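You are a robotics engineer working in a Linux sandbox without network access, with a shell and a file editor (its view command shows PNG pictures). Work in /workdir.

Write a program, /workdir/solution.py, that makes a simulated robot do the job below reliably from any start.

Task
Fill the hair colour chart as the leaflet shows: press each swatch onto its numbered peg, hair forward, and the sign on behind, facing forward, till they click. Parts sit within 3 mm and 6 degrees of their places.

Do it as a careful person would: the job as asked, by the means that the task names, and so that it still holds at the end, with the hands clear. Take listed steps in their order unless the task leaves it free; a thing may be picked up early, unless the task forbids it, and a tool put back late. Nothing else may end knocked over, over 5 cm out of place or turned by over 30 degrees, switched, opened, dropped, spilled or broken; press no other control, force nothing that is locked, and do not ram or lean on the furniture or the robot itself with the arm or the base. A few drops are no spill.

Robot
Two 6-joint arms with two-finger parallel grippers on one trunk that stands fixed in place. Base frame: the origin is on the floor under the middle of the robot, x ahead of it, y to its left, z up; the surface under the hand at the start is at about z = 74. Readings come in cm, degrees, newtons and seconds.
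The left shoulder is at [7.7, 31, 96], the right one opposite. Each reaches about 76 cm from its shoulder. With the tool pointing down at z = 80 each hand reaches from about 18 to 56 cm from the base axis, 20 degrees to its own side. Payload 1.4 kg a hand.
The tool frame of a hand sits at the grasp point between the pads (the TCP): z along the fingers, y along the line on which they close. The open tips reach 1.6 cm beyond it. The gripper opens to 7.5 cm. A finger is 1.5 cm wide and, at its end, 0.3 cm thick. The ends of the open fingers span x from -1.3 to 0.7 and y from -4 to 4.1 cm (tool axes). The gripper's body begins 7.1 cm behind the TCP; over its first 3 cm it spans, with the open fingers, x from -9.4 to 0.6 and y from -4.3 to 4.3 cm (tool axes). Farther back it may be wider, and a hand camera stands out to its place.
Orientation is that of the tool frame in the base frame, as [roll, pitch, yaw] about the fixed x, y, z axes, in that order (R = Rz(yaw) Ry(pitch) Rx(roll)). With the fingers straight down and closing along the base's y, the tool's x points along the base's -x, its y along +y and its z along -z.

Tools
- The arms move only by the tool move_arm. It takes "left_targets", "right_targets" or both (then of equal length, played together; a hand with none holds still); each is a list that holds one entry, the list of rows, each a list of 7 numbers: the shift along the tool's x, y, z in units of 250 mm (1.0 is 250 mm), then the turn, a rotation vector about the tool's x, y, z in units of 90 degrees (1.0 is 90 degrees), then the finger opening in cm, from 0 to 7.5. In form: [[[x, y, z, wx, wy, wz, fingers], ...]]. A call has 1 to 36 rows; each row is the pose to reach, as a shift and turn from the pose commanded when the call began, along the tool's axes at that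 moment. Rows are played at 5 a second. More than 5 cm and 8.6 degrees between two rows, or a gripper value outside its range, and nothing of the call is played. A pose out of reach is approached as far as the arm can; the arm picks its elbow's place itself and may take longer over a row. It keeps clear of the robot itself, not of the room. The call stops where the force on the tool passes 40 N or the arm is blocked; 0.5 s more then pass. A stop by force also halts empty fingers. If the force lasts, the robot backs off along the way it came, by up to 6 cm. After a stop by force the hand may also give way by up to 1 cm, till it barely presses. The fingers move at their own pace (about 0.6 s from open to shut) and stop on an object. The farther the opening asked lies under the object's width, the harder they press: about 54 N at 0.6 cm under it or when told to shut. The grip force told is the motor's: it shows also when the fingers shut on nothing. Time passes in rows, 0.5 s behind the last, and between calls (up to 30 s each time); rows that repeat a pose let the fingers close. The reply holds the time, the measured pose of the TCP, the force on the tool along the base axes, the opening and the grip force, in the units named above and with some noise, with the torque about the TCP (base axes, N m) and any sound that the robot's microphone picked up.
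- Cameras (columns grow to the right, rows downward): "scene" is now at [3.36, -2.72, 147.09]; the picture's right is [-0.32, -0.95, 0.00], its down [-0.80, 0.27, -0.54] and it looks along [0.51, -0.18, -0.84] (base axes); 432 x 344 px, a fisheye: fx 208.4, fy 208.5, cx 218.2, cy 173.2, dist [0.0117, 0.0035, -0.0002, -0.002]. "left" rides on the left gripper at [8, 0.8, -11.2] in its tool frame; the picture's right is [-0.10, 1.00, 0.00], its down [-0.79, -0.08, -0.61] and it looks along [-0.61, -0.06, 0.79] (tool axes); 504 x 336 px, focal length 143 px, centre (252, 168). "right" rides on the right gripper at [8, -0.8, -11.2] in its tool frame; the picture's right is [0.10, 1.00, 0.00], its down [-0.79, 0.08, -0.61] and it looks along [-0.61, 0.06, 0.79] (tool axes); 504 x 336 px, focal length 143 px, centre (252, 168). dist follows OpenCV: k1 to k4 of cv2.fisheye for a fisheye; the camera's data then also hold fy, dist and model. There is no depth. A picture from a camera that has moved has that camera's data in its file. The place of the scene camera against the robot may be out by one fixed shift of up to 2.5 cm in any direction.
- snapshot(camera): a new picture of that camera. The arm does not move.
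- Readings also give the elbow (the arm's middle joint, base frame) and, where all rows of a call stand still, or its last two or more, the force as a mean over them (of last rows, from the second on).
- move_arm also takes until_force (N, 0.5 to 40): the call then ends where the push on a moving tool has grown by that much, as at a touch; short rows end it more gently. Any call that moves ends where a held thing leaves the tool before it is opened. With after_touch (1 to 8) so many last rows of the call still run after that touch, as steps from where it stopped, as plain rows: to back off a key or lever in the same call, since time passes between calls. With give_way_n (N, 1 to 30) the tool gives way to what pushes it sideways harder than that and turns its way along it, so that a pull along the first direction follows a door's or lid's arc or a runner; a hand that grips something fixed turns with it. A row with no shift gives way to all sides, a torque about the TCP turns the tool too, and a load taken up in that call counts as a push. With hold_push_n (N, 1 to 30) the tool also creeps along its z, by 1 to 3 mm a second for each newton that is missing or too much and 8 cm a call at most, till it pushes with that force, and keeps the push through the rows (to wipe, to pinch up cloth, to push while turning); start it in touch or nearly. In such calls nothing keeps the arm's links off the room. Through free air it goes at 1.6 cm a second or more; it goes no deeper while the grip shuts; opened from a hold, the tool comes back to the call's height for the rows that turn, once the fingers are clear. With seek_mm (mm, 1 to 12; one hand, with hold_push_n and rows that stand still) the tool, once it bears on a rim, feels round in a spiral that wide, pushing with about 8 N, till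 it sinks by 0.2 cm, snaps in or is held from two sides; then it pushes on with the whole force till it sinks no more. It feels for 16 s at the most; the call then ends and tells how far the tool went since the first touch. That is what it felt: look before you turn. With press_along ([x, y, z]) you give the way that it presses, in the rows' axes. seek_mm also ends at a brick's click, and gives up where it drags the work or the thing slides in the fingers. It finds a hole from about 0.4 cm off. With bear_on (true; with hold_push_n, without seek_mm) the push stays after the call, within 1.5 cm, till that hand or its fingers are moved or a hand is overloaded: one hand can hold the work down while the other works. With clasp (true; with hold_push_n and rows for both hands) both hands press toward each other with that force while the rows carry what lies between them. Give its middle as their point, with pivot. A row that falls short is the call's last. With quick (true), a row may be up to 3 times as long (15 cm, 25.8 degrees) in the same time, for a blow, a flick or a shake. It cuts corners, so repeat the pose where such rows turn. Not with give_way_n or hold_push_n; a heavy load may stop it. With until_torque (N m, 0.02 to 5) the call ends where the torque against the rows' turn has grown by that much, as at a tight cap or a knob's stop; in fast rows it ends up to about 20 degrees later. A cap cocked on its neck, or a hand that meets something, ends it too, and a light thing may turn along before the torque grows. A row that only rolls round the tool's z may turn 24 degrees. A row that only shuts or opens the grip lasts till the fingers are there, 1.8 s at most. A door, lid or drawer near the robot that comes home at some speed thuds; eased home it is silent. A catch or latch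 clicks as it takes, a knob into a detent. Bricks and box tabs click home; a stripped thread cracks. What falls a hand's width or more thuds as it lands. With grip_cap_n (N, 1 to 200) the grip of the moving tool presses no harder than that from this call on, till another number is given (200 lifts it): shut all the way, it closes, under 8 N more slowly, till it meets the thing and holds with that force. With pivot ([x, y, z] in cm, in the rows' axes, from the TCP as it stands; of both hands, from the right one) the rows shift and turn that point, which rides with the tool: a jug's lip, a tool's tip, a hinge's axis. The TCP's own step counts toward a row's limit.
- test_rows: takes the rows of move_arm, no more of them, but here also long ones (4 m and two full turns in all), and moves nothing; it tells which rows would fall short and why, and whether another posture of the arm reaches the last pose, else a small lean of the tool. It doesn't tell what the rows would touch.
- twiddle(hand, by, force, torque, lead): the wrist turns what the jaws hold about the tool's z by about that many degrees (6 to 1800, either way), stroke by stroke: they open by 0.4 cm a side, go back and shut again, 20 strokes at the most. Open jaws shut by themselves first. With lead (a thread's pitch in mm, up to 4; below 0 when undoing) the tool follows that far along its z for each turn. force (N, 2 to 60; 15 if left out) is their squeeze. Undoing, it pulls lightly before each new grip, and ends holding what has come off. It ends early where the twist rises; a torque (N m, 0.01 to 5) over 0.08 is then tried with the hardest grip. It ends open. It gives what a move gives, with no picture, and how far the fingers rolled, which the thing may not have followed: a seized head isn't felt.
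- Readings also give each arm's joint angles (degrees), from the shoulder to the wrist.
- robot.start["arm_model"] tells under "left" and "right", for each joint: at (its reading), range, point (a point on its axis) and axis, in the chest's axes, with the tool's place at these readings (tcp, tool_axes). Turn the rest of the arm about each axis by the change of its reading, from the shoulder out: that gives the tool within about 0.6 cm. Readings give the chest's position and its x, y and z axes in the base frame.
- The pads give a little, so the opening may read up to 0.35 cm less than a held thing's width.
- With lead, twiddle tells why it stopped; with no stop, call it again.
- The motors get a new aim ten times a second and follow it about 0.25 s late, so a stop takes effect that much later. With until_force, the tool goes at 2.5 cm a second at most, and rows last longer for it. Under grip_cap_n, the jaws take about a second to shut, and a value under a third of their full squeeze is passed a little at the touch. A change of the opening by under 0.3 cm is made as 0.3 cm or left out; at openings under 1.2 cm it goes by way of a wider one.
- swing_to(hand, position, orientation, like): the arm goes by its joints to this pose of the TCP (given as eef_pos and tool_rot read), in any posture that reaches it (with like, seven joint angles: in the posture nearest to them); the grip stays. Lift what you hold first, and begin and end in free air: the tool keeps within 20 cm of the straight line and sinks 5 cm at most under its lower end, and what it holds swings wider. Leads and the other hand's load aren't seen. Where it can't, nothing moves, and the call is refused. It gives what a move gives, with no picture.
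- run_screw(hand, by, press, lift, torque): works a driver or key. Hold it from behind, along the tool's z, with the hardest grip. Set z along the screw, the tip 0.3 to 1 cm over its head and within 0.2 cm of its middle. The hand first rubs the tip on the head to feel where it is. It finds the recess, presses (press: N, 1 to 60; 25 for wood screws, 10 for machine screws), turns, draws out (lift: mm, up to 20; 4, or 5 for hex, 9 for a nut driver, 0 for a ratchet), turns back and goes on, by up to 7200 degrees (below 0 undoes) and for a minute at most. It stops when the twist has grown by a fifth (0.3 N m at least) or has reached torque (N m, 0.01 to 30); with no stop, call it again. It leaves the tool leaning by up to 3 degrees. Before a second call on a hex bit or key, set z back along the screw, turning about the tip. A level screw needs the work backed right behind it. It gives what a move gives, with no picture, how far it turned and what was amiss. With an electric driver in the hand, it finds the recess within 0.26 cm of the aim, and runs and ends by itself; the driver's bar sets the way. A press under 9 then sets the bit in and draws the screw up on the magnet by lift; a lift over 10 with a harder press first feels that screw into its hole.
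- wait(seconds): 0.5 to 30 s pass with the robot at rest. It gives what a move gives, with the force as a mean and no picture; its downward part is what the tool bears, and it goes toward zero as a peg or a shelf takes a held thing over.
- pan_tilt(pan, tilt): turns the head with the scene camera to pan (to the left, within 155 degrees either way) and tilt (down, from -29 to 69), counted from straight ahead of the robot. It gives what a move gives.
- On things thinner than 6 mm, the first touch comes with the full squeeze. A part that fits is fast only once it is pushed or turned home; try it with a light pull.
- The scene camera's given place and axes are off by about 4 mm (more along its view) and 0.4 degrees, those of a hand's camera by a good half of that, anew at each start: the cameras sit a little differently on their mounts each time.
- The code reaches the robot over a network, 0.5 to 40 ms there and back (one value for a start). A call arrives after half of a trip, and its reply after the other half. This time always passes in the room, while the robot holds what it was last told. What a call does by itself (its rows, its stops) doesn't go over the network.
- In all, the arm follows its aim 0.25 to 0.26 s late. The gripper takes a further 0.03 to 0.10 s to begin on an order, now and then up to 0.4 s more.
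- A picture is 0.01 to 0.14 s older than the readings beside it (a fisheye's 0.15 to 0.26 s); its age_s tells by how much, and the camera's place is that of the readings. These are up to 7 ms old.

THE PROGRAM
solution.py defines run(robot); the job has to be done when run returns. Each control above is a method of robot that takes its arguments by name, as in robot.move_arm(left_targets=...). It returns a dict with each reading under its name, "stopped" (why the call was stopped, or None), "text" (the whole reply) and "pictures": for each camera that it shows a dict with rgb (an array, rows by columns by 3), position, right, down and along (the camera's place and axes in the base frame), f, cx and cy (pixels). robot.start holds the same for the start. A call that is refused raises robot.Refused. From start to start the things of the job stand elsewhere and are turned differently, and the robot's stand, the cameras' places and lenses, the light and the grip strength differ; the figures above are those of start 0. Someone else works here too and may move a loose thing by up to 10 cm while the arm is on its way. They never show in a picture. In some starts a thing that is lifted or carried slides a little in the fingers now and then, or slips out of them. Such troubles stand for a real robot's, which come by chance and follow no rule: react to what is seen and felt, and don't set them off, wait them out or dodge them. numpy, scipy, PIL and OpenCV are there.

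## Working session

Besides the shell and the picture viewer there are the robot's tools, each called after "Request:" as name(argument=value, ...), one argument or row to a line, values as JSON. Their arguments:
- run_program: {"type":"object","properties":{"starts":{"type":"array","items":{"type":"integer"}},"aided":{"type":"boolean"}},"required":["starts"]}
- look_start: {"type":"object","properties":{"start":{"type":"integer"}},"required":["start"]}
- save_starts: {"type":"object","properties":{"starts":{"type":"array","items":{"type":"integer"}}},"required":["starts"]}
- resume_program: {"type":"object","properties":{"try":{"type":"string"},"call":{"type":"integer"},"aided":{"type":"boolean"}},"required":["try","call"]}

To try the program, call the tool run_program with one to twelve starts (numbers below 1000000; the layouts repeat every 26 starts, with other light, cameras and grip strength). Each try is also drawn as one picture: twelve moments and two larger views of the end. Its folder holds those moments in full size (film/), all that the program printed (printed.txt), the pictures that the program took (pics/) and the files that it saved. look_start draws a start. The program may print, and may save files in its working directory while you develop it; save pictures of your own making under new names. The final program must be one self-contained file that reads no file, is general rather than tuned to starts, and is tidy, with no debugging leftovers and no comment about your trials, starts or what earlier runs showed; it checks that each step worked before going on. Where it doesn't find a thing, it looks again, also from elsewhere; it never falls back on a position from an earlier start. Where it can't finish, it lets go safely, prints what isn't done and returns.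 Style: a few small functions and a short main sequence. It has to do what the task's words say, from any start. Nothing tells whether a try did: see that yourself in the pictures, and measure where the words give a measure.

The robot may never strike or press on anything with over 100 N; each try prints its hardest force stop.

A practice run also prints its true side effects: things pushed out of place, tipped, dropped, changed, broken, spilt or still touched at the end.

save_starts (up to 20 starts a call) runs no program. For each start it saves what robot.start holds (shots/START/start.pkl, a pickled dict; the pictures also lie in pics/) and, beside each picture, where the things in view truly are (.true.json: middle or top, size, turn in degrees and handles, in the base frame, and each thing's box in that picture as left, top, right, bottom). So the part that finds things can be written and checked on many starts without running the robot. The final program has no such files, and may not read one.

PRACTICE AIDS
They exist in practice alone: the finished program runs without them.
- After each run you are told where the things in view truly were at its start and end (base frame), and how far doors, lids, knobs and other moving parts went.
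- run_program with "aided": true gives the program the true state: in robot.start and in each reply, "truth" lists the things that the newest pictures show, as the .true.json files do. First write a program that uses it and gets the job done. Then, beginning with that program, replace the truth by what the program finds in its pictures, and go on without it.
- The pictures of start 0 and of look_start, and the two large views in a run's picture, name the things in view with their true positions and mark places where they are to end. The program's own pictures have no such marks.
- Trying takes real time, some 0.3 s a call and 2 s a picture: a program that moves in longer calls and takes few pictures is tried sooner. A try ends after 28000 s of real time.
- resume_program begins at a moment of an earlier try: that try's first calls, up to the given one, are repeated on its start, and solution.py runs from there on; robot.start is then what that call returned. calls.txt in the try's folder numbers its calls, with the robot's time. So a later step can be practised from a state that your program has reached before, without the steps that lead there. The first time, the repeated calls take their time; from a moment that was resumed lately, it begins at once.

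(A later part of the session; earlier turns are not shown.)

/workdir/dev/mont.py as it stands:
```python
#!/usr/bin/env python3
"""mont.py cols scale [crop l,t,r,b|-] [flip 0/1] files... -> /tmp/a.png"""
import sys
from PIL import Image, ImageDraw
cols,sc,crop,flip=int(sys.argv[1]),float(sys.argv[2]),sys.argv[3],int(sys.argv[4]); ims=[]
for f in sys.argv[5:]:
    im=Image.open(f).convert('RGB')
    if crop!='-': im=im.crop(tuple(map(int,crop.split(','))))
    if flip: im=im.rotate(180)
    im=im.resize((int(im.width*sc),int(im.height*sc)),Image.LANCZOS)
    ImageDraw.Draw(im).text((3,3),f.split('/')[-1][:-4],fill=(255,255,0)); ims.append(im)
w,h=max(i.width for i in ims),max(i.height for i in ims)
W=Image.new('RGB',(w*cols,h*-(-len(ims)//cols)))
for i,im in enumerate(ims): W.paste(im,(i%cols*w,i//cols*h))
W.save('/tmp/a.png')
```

Request:
run_program(
  starts=[2],
  aided=true,
)

```text
start 2: the program ran to its end; ended at 118 s after 166 calls; force stops 0; side effects: none; picture: runs/009_start2/film.png
truly, at the start (base frame, cm): colour chart board middle [50.9, -0.9, 75.1], turned -90.0 degrees; rose pink hair swatch middle [39.4, 21.1, 74.9], turned -21.0 degrees; copper hair swatch middle [44.8, 28.4, 74.9], turned -92.0 degrees; teal hair swatch middle [41.6, 36.6, 74.9], turned -91.0 degrees; platinum hair swatch middle [52.6, 20.5, 74.9], turned 82.0 degrees; cherry red hair swatch middle [58.9, 26.4, 74.9], turned 92.0 degrees; black hair swatch middle [59.3, 37.2, 74.9], turned -68.0 degrees; moss green hair swatch middle [39.1, -21.0, 74.9], turned -101.0 degrees; golden hair swatch middle [41.2, -27.1, 74.9], turned -99.0 degrees; violet hair swatch middle [47.1, -38.9, 74.9], turned -64.0 degrees; chestnut hair swatch middle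 [59.9, -20.0, 74.9], turned -83.0 degrees; ink blue hair swatch middle [63.0, -28.3, 74.9], turned -107.0 degrees; slate grey hair swatch middle [52.2, -28.2, 74.9], turned -70.0 degrees; hair colour sign middle [79.1, -22.3, 77.4], turned -76.0 degrees
truly, at the end (base frame, cm): colour chart board middle [50.9, -0.9, 75.1], turned -90.0 degrees; rose pink hair swatch middle [39.4, 21.1, 74.9], turned -21.0 degrees; copper hair swatch middle [44.8, 28.4, 74.9], turned -92.0 degrees; teal hair swatch middle [41.6, 36.6, 74.9], turned -91.0 degrees; platinum hair swatch middle [52.6, 20.5, 74.9], turned 82.0 degrees; cherry red hair swatch middle [58.9, 26.4, 74.9], turned 92.0 degrees; black hair swatch middle [59.3, 37.2, 74.9], turned -68.0 degrees; moss green hair swatch middle [44.5, -13.3, 76.3], turned -89.0 degrees; golden hair swatch middle [41.2, -27.1, 74.9], turned -99.0 degrees; violet hair swatch middle [47.1, -38.9, 74.9], turned -64.0 degrees; chestnut hair swatch middle [59.9, -20.0, 74.9], turned -83.0 degrees; ink blue hair swatch middle [63.0, -28.3, 74.9], turned -107.0 degrees; slate grey hair swatch middle [52.2, -28.2, 74.9], turned -70.0 degrees; hair colour sign middle [79.1, -22.3, 77.4], turned -76.0 degrees; colour chart leaflet middle [80.5, 15.9, 87.3], turned -101.0 degrees
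-0.    0.27  0.52] [1.   0.1  0.32 0.8 ] 0 [2.1 1.  6.1] 0
   -0.4 [-0.25  0.06 -0.07 -0.05  0.25  0.48] [1.   0.1  0.32 0.8 ] 0 [-1.9 -0.7  7.3] 0
OFF (-0.2, 0) 2 0.99 428 seen [-0.04  0.    0.31 -0.03 -0.02  1.34] truth [ 0.    0.    1.   -0.1   0.02  1.6 ]
   0.9 [ 0.06  0.03 -0.1  -0.24 -0.01  0.83] [ 1.   -0.1   0.02  1.1 ] 0 [-2.4 -1.9  1.2] 0
   0.5 [-0.32 -0.12 -0.   -0.18 -0.15  0.53] [ 1.   -0.1  -0.18  0.8 ] 0 [-0.8 -1.3  2.7] 0
   0.1 [-0.33 -0.14  0.04 -0.21 -0.16  0.5 ] [ 1.   -0.1  -0.18  0.8 ] 0 [-3.7 -0.8  5.5] 0
   -0.4 [-0.29 -0.07  0.23 -0.14 -0.11  0.47] [ 1.    0.   -0.18  0.8 ] 0 [-0.4  1.5  8. ] 0
OFF (0, -0.2) 4 0.99 425 seen [-0.19 -0.1  -0.07  0.02 -0.13  1.22] truth [ 0.    0.    1.    0.1  -0.28  1.5 ]
   0.9 [ 0.15  0.13  0.07 -0.01 -0.17  0.99] [ 1.    0.1  -0.18  1.3 ] 0 [-3.3 -0.4  0.9] 0
   0.5 [-0.18 -0.09 -0.14  0.06 -0.29  0.53] [ 1.    0.1  -0.28  0.8 ] 0 [1.8 0.9 3.2] 0
   0.1 [-0.2  -0.04  0.17  0.05 -0.28  0.49] [ 1.    0.1  -0.28  0.8 ] 0 [0.9 1.1 5.8] 0
   -0.4 [-0.24 -0.13  0.03  0.02 -0.32  0.45] [ 1.    0.1  -0.28  0.8 ] 0 [-1.5 -1.1  8.6] 0
OFF (0.1, 0.1) 3 0.99 424 seen [ 0.09  0.05  0.07 -0.05  0.02  1.31] truth [0.   0.   1.   0.2  0.12 1.5 ]
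   0.9 [-0.04  0.01  0.1   0.05  0.07  0.77] [1.   0.2  0.12 1.1 ] 0 [-0.7 -0.8  0.6] 0
   0.5 [-0.26  0.03  0.08  0.06  0.03  0.41] [1.   0.2  0.02 0.7 ] 0 [-0.6  1.   1.4] 0
   0.1 [-0.07  0.2   0.    0.    0.08  0.19] [1.   0.1  0.12 0.5 ] 0 [-0.2 -0.7  0.3] 0
   -0.4 [ 0.05  0.24  0.11  0.02  0.07 -0.15] [1.   0.1  0.02 0.1 ] 0 [-2.1 -1.1  3.9] 0
PRESS 153
   -1 [ 0.11  0.4   0.05 -0.06  0.08 -0.11] [1.   0.1  0.02 0.1 ] 0 [2.4 1.5 3.3] 0 None
   -2 [ 0.09  0.39  0.05 -0.06  0.07 -0.16] [1.   0.1  0.02 0.1 ] 1 [0.6 0.6 7. ] 0 None
   -3 [ 0.1   0.38  0.05 -0.06  0.08 -0.23] [1.   0.1  0.02 0.1 ] 1 [-0.3 -0.5 10.3] 0 None
   -4 [ 0.08  0.39  0.05 -0.06  0.07 -0.28] [1.   0.1  0.02 0.1 ] 1 [-2.8 -0.8 14.5] 0 None
   -5 [ 0.04  0.36  0.05 -0.05  0.07 -0.33] [1.   0.1  0.02 0.1 ] 1 [-6.9 -1.9 18.5] 0 None
   -6 [-0.04  0.34  0.05 -0.04  0.05 -0.48] [1.   0.1  0.02 0.  ] 1 [-6.8 -2.1 22.6] 0 None
   -7 [-0.22  0.15  0.08 -0.05  0.05 -0.53] [1.   0.1  0.02 0.  ] 0 [-10.9  -4.   26.1] 0 None
{'name': 'moss green hair swatch', 'centre': [44.5, -13.3, 76.3], 'size': [2.8, 7.4, 1.8], 'yaw': -89.0, 'tilt': 0, 'foot_top_z': [75.4, 77.2]} {'name': 'colour chart board', 'centre': [50.9, -0.9, 75.1], 'size': [31.0, 23.0, 2.2], 'yaw': -90.0, 'tilt': 0, 'foot_top_z': [74.0, 76.2]}
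```

```bash
cd /workdir/runs/009_start2; head -19 printed.txt | cut -c1-200; python3 - <<'E'
import pickle,numpy as np
L=pickle.load(open('log.pkl','rb'))
for i,(n,kw,r) in enumerate(L):
    ex={k:v for k,v in r.items() if not any(s in k for s in('left','right','chest','head','text','truth','stopped')) and k!='t'}
    if ex: print(i,ex)
print([t for t in L[-1][2]['truth'] if 'leaflet' in t['name']],[t for r in L for t in r[2].get('truth',[]) if 'leaflet' in t['name']][:1])
E
ls pics | grep png | tr '\n' ' '; cd pics; F=($(ls *right.png)); /workdir/dev/mont.py 4 2.4 170,90,335,220 1 ${F[@]:10:7} ${F[-4]} ${F[-3]} ${F[-2]} ${F[-1]}
```

```text
453 True
[0.05 0.02 0.06 0.03 0.06 0.14 0.03 0.08] [-0.14 -0.82  0.   -0.54  0.74 -0.09  0.11 -0.11 -0.03 -1.15  2.05 -1.42  0.05  0.07  0.17  0.09]
clip 1.0 30 [ 0.03 -0.02 -0.8  -0.05 -0.02 -0.01]
clip 0.9 27 [ 0.07 -0.03 -1.75 -0.16  0.02 -0.14]
at grasp [-0.05 -0.09  0.17 -0.06  0.01 -0.03]
2.52 58.8 {'name': 'moss green hair swatch', 'centre': [39.1, -21.0, 74.9], 'size': [2.8, 7.4, 1.8], 'yaw': -102.0, 'tilt': 0, 'foot_top_z': [74.0, 75.8]}
held truth [0.06 0.12 0.75 0.17 0.12 0.12] {'name': 'moss green hair swatch', 'centre': [39.1, -21.0, 80.8], 'size': [2.8, 7.4, 1.8], 'yaw': -102.0, 'tilt': 0, 'foot_top_z': [79.9, 81.7]}
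held 0.5333333333333333 [ 0.04 -0.04  0.23 -0.   -0.01 -0.1 ]
held truth [0.03 0.16 0.51 0.18 0.13 0.24]
OFF (0.3, 0) 4 0.99 425 seen [-0.16 -0.09 -0.    0.03 -0.07  1.21] truth [0.   0.   1.   0.4  0.02 1.5 ]
   0.9 [ 0.3  -0.11  0.04  0.36  0.08  0.86] [1.   0.5  0.12 1.1 ] 0 [-2.9 -0.8  1.7] 0
   0.5 [ 0.4   0.23 -0.1   0.22  0.18  0.55] [1.   0.3  0.22 0.8 ] 1 [0.3 0.8 1.2] 0
   0.1 [0.44 0.1  0.17 0.27 0.19 0.47] [1.   0.3  0.22 0.8 ] 1 [1.2 1.2 5.4] 0
   -0.4 [ 0.33  0.21 -0.01  0.23  0.15  0.46] [1.   0.3  0.22 0.8 ] 1 [ 0.4 -0.8  6.2] 0
OFF (0, 0.3) 4 0.99 420 seen [ 0.05  0.04 -0.01 -0.02  0.04  1.29] truth [0.   0.   1.   0.1  0.32 1.5 ]
   0.9 [-0.04 -0.03 -0.01  0.01  0.3   0.75] [1.   0.1  0.32 1.  ] 0 [ 0.3 -0.2  1.7] 0
   0.5 [-0.2  -0.03 -0.11 -0.    0.27  0.53] [1.   0.1  0.32 0.8 ] 0 [1.7 0.2 3.9] 0
   0.1 [-0.14 -0.06  0.11 -0.    0.27  0.52] [1.   0.1  0.32 0.8 ] 0 [2.1 1.  6.1] 0
   -0.4 [-0.25  0.06 -0.07 -0.05  0.25  0.48] [1.   0.1  0.32 0.8 ] 0 [-1.9 -0.7  7.3] 0
2 {'taken': ''}
5 {'taken': ''}
8 {'taken': ''}
11 {'taken': ''}
14 {'taken': ''}
17 {'taken': ''}
20 {'taken': ''}
23 {'taken': ''}
26 {'taken': ''}
30 {'taken': ''}
33 {'taken': ''}
38 {'taken': ''}
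41 {'taken': ''}
44 {'taken': ''}
46 {'taken': ''}
51 {'taken': ''}
54 {'taken': ''}
57 {'taken': ''}
60 {'taken': ''}
63 {'taken': ''}
70 {'taken': ''}
75 {'taken': ''}
78 {'taken': ''}
81 {'taken': ''}
84 {'taken': ''}
87 {'taken': ''}
93 {'taken': ''}
97 {'taken': ''}
100 {'taken': ''}
103 {'taken': ''}
109 {'taken': ''}
114 {'taken': ''}
117 {'taken': ''}
120 {'taken': ''}
123 {'taken': ''}
126 {'taken': ''}
133 {'taken': ''}
137 {'taken': ''}
140 {'taken': ''}
143 {'taken': ''}
146 {'taken': ''}
152 {'taken': ''}
158 {'heard': 'snap'}
161 {'taken': ''}
165 {'taken': ''}
[{'name': 'colour chart leaflet', 'centre': [80.5, 15.9, 87.3], 'size': [42.0, 19.3, 26.5], 'yaw': -101.0, 'tilt': 0, 'foot_top_z': [74.0, 100.5]}] [{'name': 'colour chart leaflet', 'centre': [80.5, 15.9, 87.3], 'size': [42.0, 19.3, 26.5], 'yaw': -101.0, 'tilt': 0, 'foot_top_z': [74.0, 100.5]}]
000_left.png 000_right.png 000_scene.png 003_right.png 007_right.png 011_right.png 014_right.png 018_right.png 021_right.png 025_right.png 028_right.png 032_right.png 037_right.png 040_right.png 046_right.png 049_right.png 052_right.png 054_right.png 060_right.png 063_right.png 067_right.png 070_right.png 073_right.png 081_right.png 087_right.png 090_right.png 093_right.png 096_right.png 100_right.png 106_right.png 111_right.png 114_right.png 117_right.png 124_right.png 130_right.png 133_right.png 136_right.png 140_right.png 143_right.png 151_right.png 155_right.png 158_right.png 162_right.png 165_right.png 171_right.png 181_right.png 186_right.png 
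```

View /tmp/a.png

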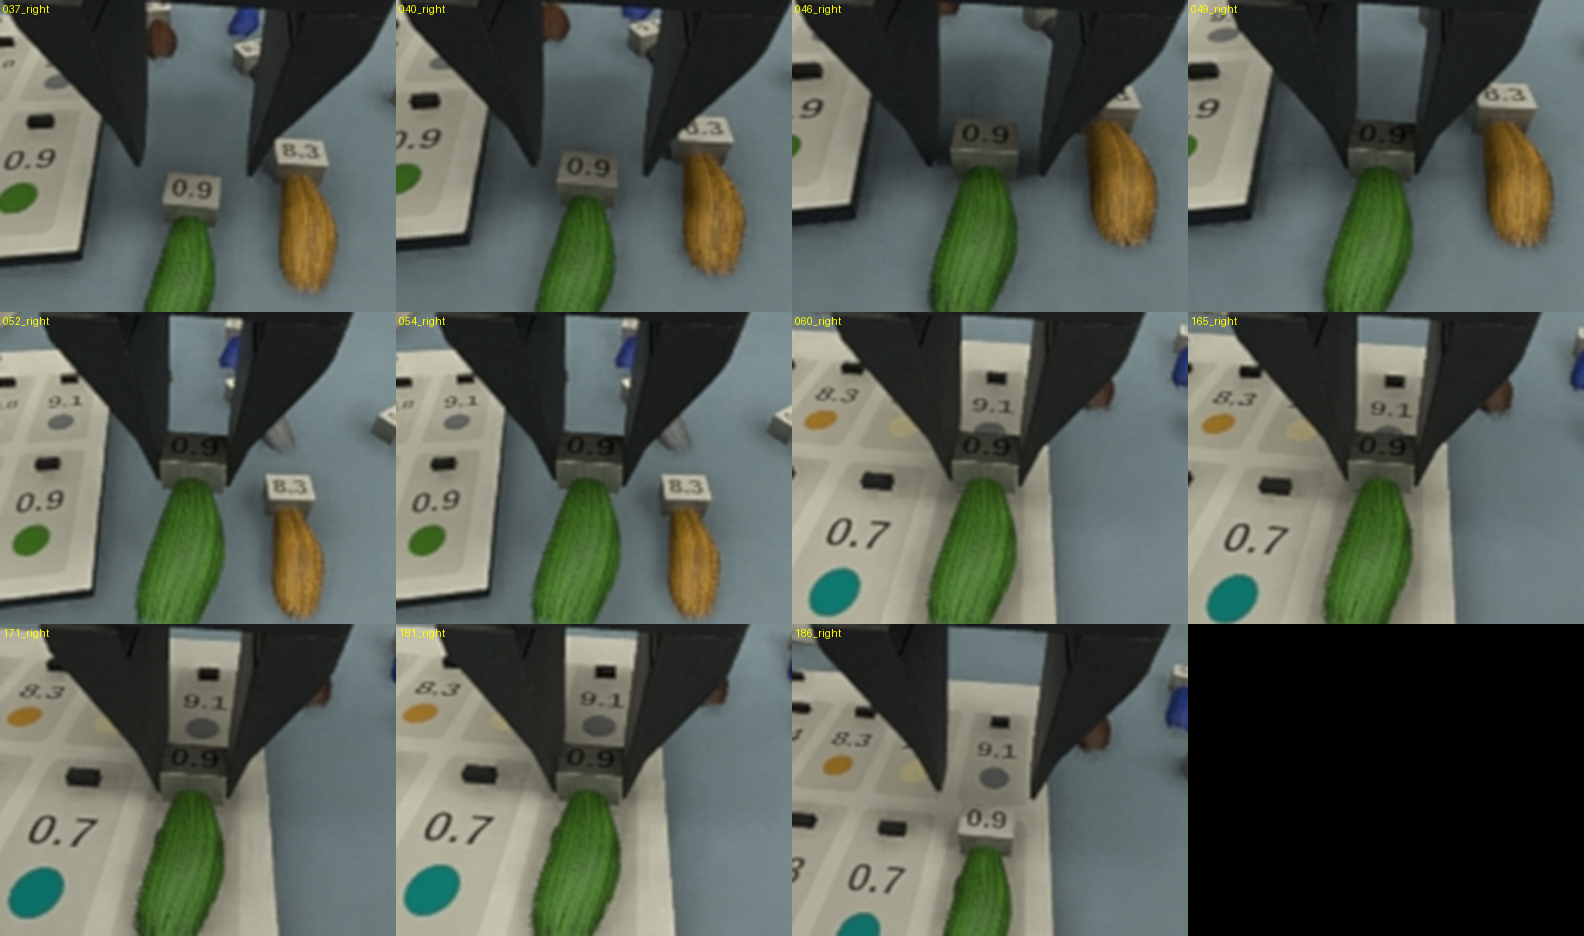

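```bash
cd /workdir; ls -la . dev runs | head -120
```

```text
.:
total 60
drwxr-xr-x  7 agent agent  4096 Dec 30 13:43 .
drwxr-xr-x 22 root  root   4096 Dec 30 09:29 ..
drwxr-xr-x  2 agent agent  4096 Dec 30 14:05 dev
drwxr-xr-x  2 agent agent  4096 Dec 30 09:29 pics
drwxr-xr-x 10 agent agent  4096 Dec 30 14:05 runs
drwxr-xr-x 28 agent agent  4096 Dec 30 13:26 shots
-rw-r--r--  1 agent agent 26071 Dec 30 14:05 solution.py
drwxr-xr-x  3 agent agent  4096 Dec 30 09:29 start0

dev:
total 516
drwxr-xr-x 2 agent agent   4096 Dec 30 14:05 .
drwxr-xr-x 7 agent agent   4096 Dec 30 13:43 ..
-rw-r--r-- 1 agent agent    442 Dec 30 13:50 G.json
-rw-r--r-- 1 agent agent   4294 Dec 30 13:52 base.py
-rw-r--r-- 1 agent agent   1467 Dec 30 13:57 clipfit.py
-rw-r--r-- 1 agent agent    908 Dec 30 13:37 ex1.py
-rw-r--r-- 1 agent agent   1441 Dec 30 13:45 ex2.py
-rw-r--r-- 1 agent agent    467 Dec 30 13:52 ex3.py
-rw-r--r-- 1 agent agent   4122 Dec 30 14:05 ex4.py
-rw-r--r-- 1 agent agent   2872 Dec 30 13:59 fingfit.py
-rw-r--r-- 1 agent agent   2079 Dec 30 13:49 fitall.py
-rw-r--r-- 1 agent agent   1030 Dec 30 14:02 hook.py
-rw-r--r-- 1 agent agent   2775 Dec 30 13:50 kfit.py
-rw-r--r-- 1 agent agent   1285 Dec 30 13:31 kin.py
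-rwxr-xr-x 1 agent agent    733 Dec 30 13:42 mont.py
-rw-r--r-- 1 agent agent   5707 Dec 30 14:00 p1_geometry.py
-rw-r--r-- 1 agent agent   8537 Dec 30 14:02 p2_vision.py
-rw-r--r-- 1 agent agent   6675 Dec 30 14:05 p3_arm.py
-rw-r--r-- 1 agent agent   1185 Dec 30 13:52 plot.py
-rw-r--r-- 1 agent agent 411156 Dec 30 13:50 views.pkl
-rw-r--r-- 1 agent agent   1063 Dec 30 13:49 vis0.py
-rw-r--r-- 1 agent agent   5068 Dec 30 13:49 vis1.py

runs:
total 40
drwxr-xr-x 10 agent agent 4096 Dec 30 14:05 .
drwxr-xr-x  7 agent agent 4096 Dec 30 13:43 ..
drwxr-xr-x  3 agent agent 4096 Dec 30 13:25 002_start1
drwxr-xr-x  4 agent agent 4096 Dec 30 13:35 004_start2
drwxr-xr-x  4 agent agent 4096 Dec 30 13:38 005_start2
drwxr-xr-x  4 agent agent 4096 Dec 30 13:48 006_start16
drwxr-xr-x  4 agent agent 4096 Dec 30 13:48 006_start23
drwxr-xr-x  4 agent agent 4096 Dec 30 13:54 007_start2
drwxr-xr-x  4 agent agent 4096 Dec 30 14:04 008_start2
drwxr-xr-x  4 agent agent 4096 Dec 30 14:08 009_start2
```

```bash
cd /workdir/dev; cat p1_geometry.py p2_vision.py
```

```text
"""Fill the hair colour chart: twelve swatches and the sign are pressed onto their pegs.

The head camera maps the table. Each arm calibrates itself on the board, and its hand camera
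guides every grasp and insertion. Units are cm and degrees; poses are 4 x 4 matrices.
"""
import itertools
from collections import namedtuple

import cv2
import numpy as np
from scipy.optimize import least_squares, linear_sum_assignment
from scipy.spatial.transform import Rotation

# ---------------------------------------------------------------- the things of the job

TABLE_Z = 74.0
BOARD_SIZE = (31.0, 23.0, 1.4)      # frame: middle of the top, x to the right, y to the back
PEG_SIZE = (1.36, 0.58, 0.64)
CLIP_SIZE = (2.6, 1.8, 1.8)         # frame: middle of the underside, hair along -y
HAIR_END = -6.5
SIGN_FOOT = (17.0, 2.2, 1.8)        # frame: middle of the underside, lettering towards -y
SIGN_PANEL = (16.6, 0.6, 5.0)
SIGN_HEIGHT = SIGN_FOOT[2] + SIGN_PANEL[2]

# In the leaflet's order: the back row from the left, then the front row.
SWATCHES = ("black", "chestnut", "copper", "golden", "platinum", "slate grey",
            "cherry red", "rose pink", "violet", "ink blue", "teal", "moss green")
SIGN = "sign"
PLACES = {name: ((i % 6 - 2.5) * 4.9, 5.8 if i < 6 else -3.6, 0.0) for i, name in enumerate(SWATCHES)}
PLACES[SIGN] = (0.0, 9.9, 0.0)
SIGN_PEGS = ((-5.0, 9.9, 0.0), (5.0, 9.9, 0.0))
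DOT_OFFSET, DOT_RADIUS = -5.0, 0.9


class Setback(Exception):
    """A step did not work; the caller looks again and retries."""


# ---------------------------------------------------------------- poses

def pose(turn=(0, 0, 0), shift=(0, 0, 0)):
    """Pose(s) from rotation vector(s) and shift(s)."""
    turn, shift = np.broadcast_arrays(np.asarray(turn, float), np.asarray(shift, float))
    T = np.zeros(turn.shape[:-1] + (4, 4))
    T[..., :3, :3] = Rotation.from_rotvec(np.radians(turn.reshape(-1, 3))).as_matrix().reshape(T[..., :3, :3].shape)
    T[..., :3, 3], T[..., 3, 3] = shift, 1
    return T


def at(x=0.0, y=0.0, z=0.0, yaw=0.0):
    x, y, z, yaw = np.broadcast_arrays(x, y, z, yaw)
    return pose(np.stack([0 * yaw, 0 * yaw, yaw], -1), np.stack([x, y, z], -1))


def from_vector(v):
    return pose(v[..., :3], v[..., 3:])


def to_vector(T):
    return np.r_[np.degrees(Rotation.from_matrix(T[:3, :3]).as_rotvec()), T[:3, 3]]


def inv(T):
    return np.linalg.inv(T)


def carry(T, points):
    """Points mapped by a pose, or by each of a stack of poses."""
    moved = np.asarray(points, float) @ np.swapaxes(T[..., :3, :3], -1, -2)
    return moved + (T[..., None, :3, 3] if T.ndim > 2 else T[:3, 3])


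def yaw_of(T):
    return np.degrees(np.arctan2(T[1, 0], T[0, 0]))


def gap(A, B):
    """Distance and angle between two poses."""
    v = to_vector(inv(A) @ B)
    return np.linalg.norm(v[3:]), np.linalg.norm(v[:3])


def grid(*axes):
    return np.array(list(itertools.product(*axes)), float)


def span(half, step):
    return np.arange(-round(half / step), round(half / step) + 1) * step


# ---------------------------------------------------------------- the arm's kinematics

SIDES = {"left": 1, "right": -1}
JOINT_AXES = (2, 1, 1, 1, 0, 2)
LINKS = np.array([[2, 0, 0], [0, 0, 26.4], [-6, 0, 24.5], [0, 0, 7.4], [0, 0, 0], [4.39, 0, 16.62]])
LINK_LOADS = ((1, 1.5, (0, 0, 13)), (2, 1.0, (-4, 0, 12)), (3, 0.9, (0, 0, 7)), (5, 0.75, (1.5, 0, 6)))
JOINT_LOW = np.array([-100, -25, 27, -84, -80, -113])
JOINT_HIGH = np.array([100, 105, 160, 85, 80, 113])


def link_frames(q):
    """Frames of the six links and of the tool, seen from the arm's base."""
    frames, T = [], np.eye(4)
    for angle, axis, link in zip(q, JOINT_AXES, LINKS):
        T = T @ pose(np.eye(3)[axis] * angle)
        frames.append(T)
        T = T @ pose(shift=link)
    return frames + [T]


def forward(q):
    return link_frames(q)[-1]


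def inverse(T):
    """Joint angles for tool pose(s) seen from the arm's base; out of reach gives a straight elbow."""
    R = T[..., :3, :3]
    wrist = T[..., :3, 3] - R @ LINKS[5]
    swing = np.arctan2(wrist[..., 1], wrist[..., 0])
    c, s = np.cos(swing)[..., None], np.sin(swing)[..., None]
    out, side, up = c * R[..., 0, :] + s * R[..., 1, :], c * R[..., 1, :] - s * R[..., 0, :], R[..., 2, :]
    pitch = np.arctan2(out[..., 2], up[..., 2]) % (2 * np.pi)
    r = np.hypot(wrist[..., 0], wrist[..., 1]) - LINKS[0, 0] - LINKS[3, 2] * np.sin(pitch)
    h = wrist[..., 2] - LINKS[3, 2] * np.cos(pitch)
    a, b = np.linalg.norm(LINKS[1:3], axis=1)
    bend = np.arccos(np.clip((r * r + h * h - a * a - b * b) / (2 * a * b), -1, 1))
    shoulder = np.arctan2(r, h) - np.arctan2(b * np.sin(bend), a + b * np.cos(bend))
    elbow = bend + np.arctan2(-LINKS[2, 0], LINKS[2, 2])
    lean, roll = np.arcsin(np.clip(-side[..., 2], -1, 1)), np.arctan2(side[..., 0], side[..., 1])
    return np.degrees(np.stack([swing, shoulder, elbow, pitch - shoulder - elbow, lean, roll], -1))


def joint_margin(q):
    return np.minimum(q - JOINT_LOW, JOINT_HIGH - q).min(-1)


def jacobian(q):
    """Tool shift per degree of each joint."""
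    frames = link_frames(q)
    return np.radians([np.cross(T[:3, axis], frames[-1][:3, 3] - T[:3, 3])
                       for T, axis in zip(frames, JOINT_AXES)]).T


def weight_torques(q):
    """Torques (N m) that the arm's own weight puts on its joints."""
    frames = link_frames(q)
    weights = [(link, carry(frames[link], point), mass) for link, mass, point in LINK_LOADS]
    return np.array([sum(mass * np.cross(point - T[:3, 3], [0, 0, -0.098]) @ T[:3, axis]
                         for link, point, mass in weights if link >= joint)
                     for joint, (T, axis) in enumerate(zip(frames, JOINT_AXES))])


# ---------------------------------------------------------------- fitting edge models to hand camera pictures
# An edge sample is a row: point (3), direction (3), polarity. Outlines run anticlockwise as the
# camera sees them; polarity is 1 where the outside is brighter, -1 where darker, 0 where unknown.

Fit = namedtuple("Fit", "pose share count")


def line(a, b, count, polarity):
    a, b = np.asarray(a, float), np.asarray(b, float)
    points = a + (np.arange(count)[:, None] + 0.5) / count * (b - a)
    return np.c_[points, np.tile((b - a) / np.linalg.norm(b - a), (count, 1)), np.full(count, polarity)]


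def box_edges(foot, size, eye, polarity, pitch=0.3, inset=0.2, face=None):
    """Silhouette of a box standing on `foot`, or the outline of its one face (axis, sign)."""
    half, unit = np.array(size) / 2, np.eye(3)
    centre = foot + unit[2] * half[2]
    faces = [(axis, sign) for axis in range(3) for sign in (-1, 1)]
    seen = [face] if face else [(a, s) for a, s in faces if s * (eye[a] - centre[a]) > half[a]]
    edges = []
    for (a, s), (b, t) in itertools.product(seen, faces):
        if a != b and (b, t) not in seen:
            middle = centre + unit[a] * s * half[a] + unit[b] * t * half[b]
            length = max(half[3 - a - b] - inset, 0.05)
            along = np.cross(unit[a] * s, unit[b] * t) * length
            edges.append(line(middle - along, middle + along, int(np.ceil(2 * length / pitch)), polarity))
    return np.vstack(edges)


def board_edges(eye, filled=()):
    """The board's white top, and the fields, dots and pegs that no part covers."""
    edges = [box_edges((0, 0, 0), (30.85, 22.9, 0), eye, -1, 0.8, 0.5, (2, 1))]
    if SIGN not in filled:
        edges += [box_edges(peg, PEG_SIZE, eye, 1) for peg in SIGN_PEGS]
    c, s = np.cos(np.arange(12) * np.pi / 6), np.sin(np.arange(12) * np.pi / 6)
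    for name in SWATCHES:
        x, y, _ = PLACES[name]
        if name not in filled:
            edges.append(box_edges((x, y, 0), PEG_SIZE, eye, 1))
            edges.append(box_edges((x, y - 2.8, 0), (4.05, 8.45, 0), eye, 1, 1.5, 0.6, (2, 1)))
            if name != "platinum":
                edges.append(np.c_[x + DOT_RADIUS * c, y + DOT_OFFSET + DOT_RADIUS * s, 0 * c, -s, c, 0 * c, 1 + 0 * c])
    return np.vstack(edges)


def finger_edges(opening):
    edges = []
    for side in (1, -1):
        for ends in (((-0.98, 0, 1.0), (-2.77, 0, -1.5)), ((0.6, 0.55, -0.2), (0.6, 0.3, 1.2)),
                     ((0.6, 1.7, -3.5), (0.6, 0.85, -1.5))):
            a, b = (np.add(ends, (0, opening / 2, 0)) * (1, side, 1))[::side]
            edges.append(line(a, b, 10, 1))
    return np.vstack(edges)


def corners(foot, size):
    return foot + grid((-0.5, 0.5), (-0.5, 0.5), (0, 1)) * size


def gripper_hulls(opening):
    """Convex pieces of the gripper as its camera sees them, in the tool frame."""
    finger = np.array([(0.6, 0, 1.7), (0.6, 0.3, 1.7), (-0.6, 0, 1.7), (-4.3, 0, -3.5), (0.6, 0, -6),
                       (0.6, 2.9, -5.8), (0.6, 2.4, -4.6), (-4.3, 2.9, -7)]) + (0, opening / 2, 0)
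    return [finger, finger * (1, -1, 1), corners((-4.4, 0, -14), (10, 9.5, 8.4))]


def part_hulls(name, T):
    if name == SIGN:
        hulls = [corners((0, 0, 0), SIGN_FOOT), corners((0, 0, SIGN_FOOT[2]), SIGN_PANEL)]
    else:
        hulls = [corners((0, 0, 0), CLIP_SIZE), hair_hull()]
    return [carry(T, hull) for hull in hulls]


def hair_hull():
    return np.array([(side * half, y, z) for side in (-1, 1) for half, y, top in
                     ((0.8, -0.9, 1.3), (1.3, -3.0, 1.6), (1.3, -4.8, 1.5), (0.7, HAIR_END, 1.0)) for z in (0.2, top)])


def sample(image, pixels):
    flat = pixels.reshape(-1, pixels.shape[-2], 2).astype(np.float32)
    values = cv2.remap(image, flat[..., 0], flat[..., 1], cv2.INTER_LINEAR, borderMode=cv2.BORDER_REPLICATE)
    return values.reshape(pixels.shape[:-1] + image.shape[2:])


class View:
    """A hand camera's picture, with the camera's pose and a mask of what is in the way."""

    def __init__(self, picture, camera):
        self.camera, self.f = camera, picture["f"]
        self.centre = np.array([picture["cx"], picture["cy"]]) - 0.5
        self.rgb = cv2.GaussianBlur(np.asarray(picture["rgb"], np.float32), (0, 0), 0.6)
        self.grey = self.rgb @ np.float32([0.5, 0.35, 0.15])
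        self.hidden = np.zeros(self.grey.shape, np.uint8)

    def project(self, T, points):
        p = carry(inv(self.camera) @ T, points)
        return p[..., :2] / np.maximum(p[..., 2:], 0.5) * self.f + self.centre

    def eye(self, T):
        return (inv(T) @ self.camera)[:3, 3]

    def without(self, hulls):
        """A copy in which these convex hulls (world points) are masked too."""
        view = object.__new__(View)
        view.__dict__.update(self.__dict__, hidden=self.hidden.copy())
        for hull in hulls:
            if carry(inv(self.camera), hull)[:, 2].max() > 1:
                outline = cv2.convexHull(np.round(self.project(np.eye(4), hull)).astype(np.int32))
                cv2.fillConvexPoly(view.hidden, outline, 1)
                cv2.polylines(view.hidden, [outline], True, 1, 3)
        return view

    def shows(self, pixels):
        size = np.array(self.grey.shape[::-1])
        index = np.clip(np.round(pixels), 0, size - 1).astype(int)
        return ((pixels > 4) & (pixels < size - 5)).all(-1) & (self.hidden[index[..., 1], index[..., 0]] == 0)

    def outline(self, T, edges):
        """Pixels and outward normals of edge samples."""
        pixels = self.project(T, edges[:, :3])
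        along = self.project(T, edges[:, :3] + 0.01 * edges[:, 3:6]) - pixels
        return pixels, along[..., ::-1] * (-1, 1) / (np.linalg.norm(along, axis=-1, keepdims=True) + 1e-9)

    def find_edges(self, pixels, normals, polarity, reach):
        """Offset along each normal to the clearest edge within reach, and its contrast."""
        offsets = np.arange(-reach - 1, reach + 1.01, 0.5)
        rays = pixels[:, None] + offsets[:, None] * normals[:, None]
        profile = np.mean([sample(self.grey, rays + k * (normals[:, None, ::-1] * (1, -1))) for k in (-0.7, 0, 0.7)], 0)
        slope = profile[:, 2:] - profile[:, :-2]
        slope = np.where(polarity[:, None] == 0, np.abs(slope), slope * polarity[:, None])
        a, b, c, offsets = slope[:, :-2], slope[:, 1:-1], slope[:, 2:], offsets[2:-2]
        peaks = b * (b >= a) * (b >= c)
        best = np.arange(len(b)), np.argmax(peaks * np.exp(-0.5 * (offsets / reach) ** 2), 1)
        vertex = (a - c)[best] / np.minimum((a - 2 * b + c)[best], -1e-6) / 4
        return offsets[best[1]] + np.clip(vertex, -0.5, 0.5), peaks[best]

    def edge_scores(self, poses, edges, blur):
        """How well the edges lie on the picture's contrasts, for each pose."""
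        grey = cv2.GaussianBlur(np.log(self.grey + 15), (0, 0), blur)
        slopes = np.dstack(np.gradient(grey)[::-1]) * blur
        scores = []
        for chunk in np.array_split(poses, 1 + len(poses) * len(edges) // 200000):
            pixels, normals = self.outline(chunk, edges)
            slope = (sample(slopes, pixels) * normals).sum(-1) * edges[:, 6]
            scores.append((np.clip(slope, -0.06, 0.06) * self.shows(pixels)).mean(-1))
        return np.concatenate(scores)

    def fit(self, expected, edges, spread, start=None, reaches=(3, 2, 1.5, 1.5)):
        """The pose that lays the edges on the picture; `spread` is how far it may be from `expected`."""
        v = np.zeros(6) if start is None else to_vector(inv(expected) @ start)
        prior = np.diag(1 / np.square(spread))
        for reach in reaches:
            pixels, normals = self.outline(expected @ from_vector(v), edges)
            offset, contrast = self.find_edges(pixels, normals, edges[:, 6], reach)
            shown, found = self.shows(pixels), pixels + offset[:, None] * normals
            trust = shown * np.clip((contrast - 1.5) / 5, 0, 1)
            for _ in range(3):
                trials = expected @ from_vector(v + np.vstack([np.zeros(6), 1e-3 * np.eye(6)]))
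                misses = ((self.project(trials, edges[:, :3]) - found) * normals).sum(-1)
                J, miss = (misses[1:] - misses[0]) / 1e-3, misses[0]
                weight = trust / (1 + (3 * miss / reach) ** 2) / 0.4 ** 2
                v = v - np.linalg.solve((J * weight) @ J.T + prior, (J * weight) @ miss + prior @ v)
        count = int(((trust > 0.2) & (np.abs(miss) < 0.8)).sum())
        return Fit(expected @ from_vector(v), count / max(shown.sum(), 1), count)
```

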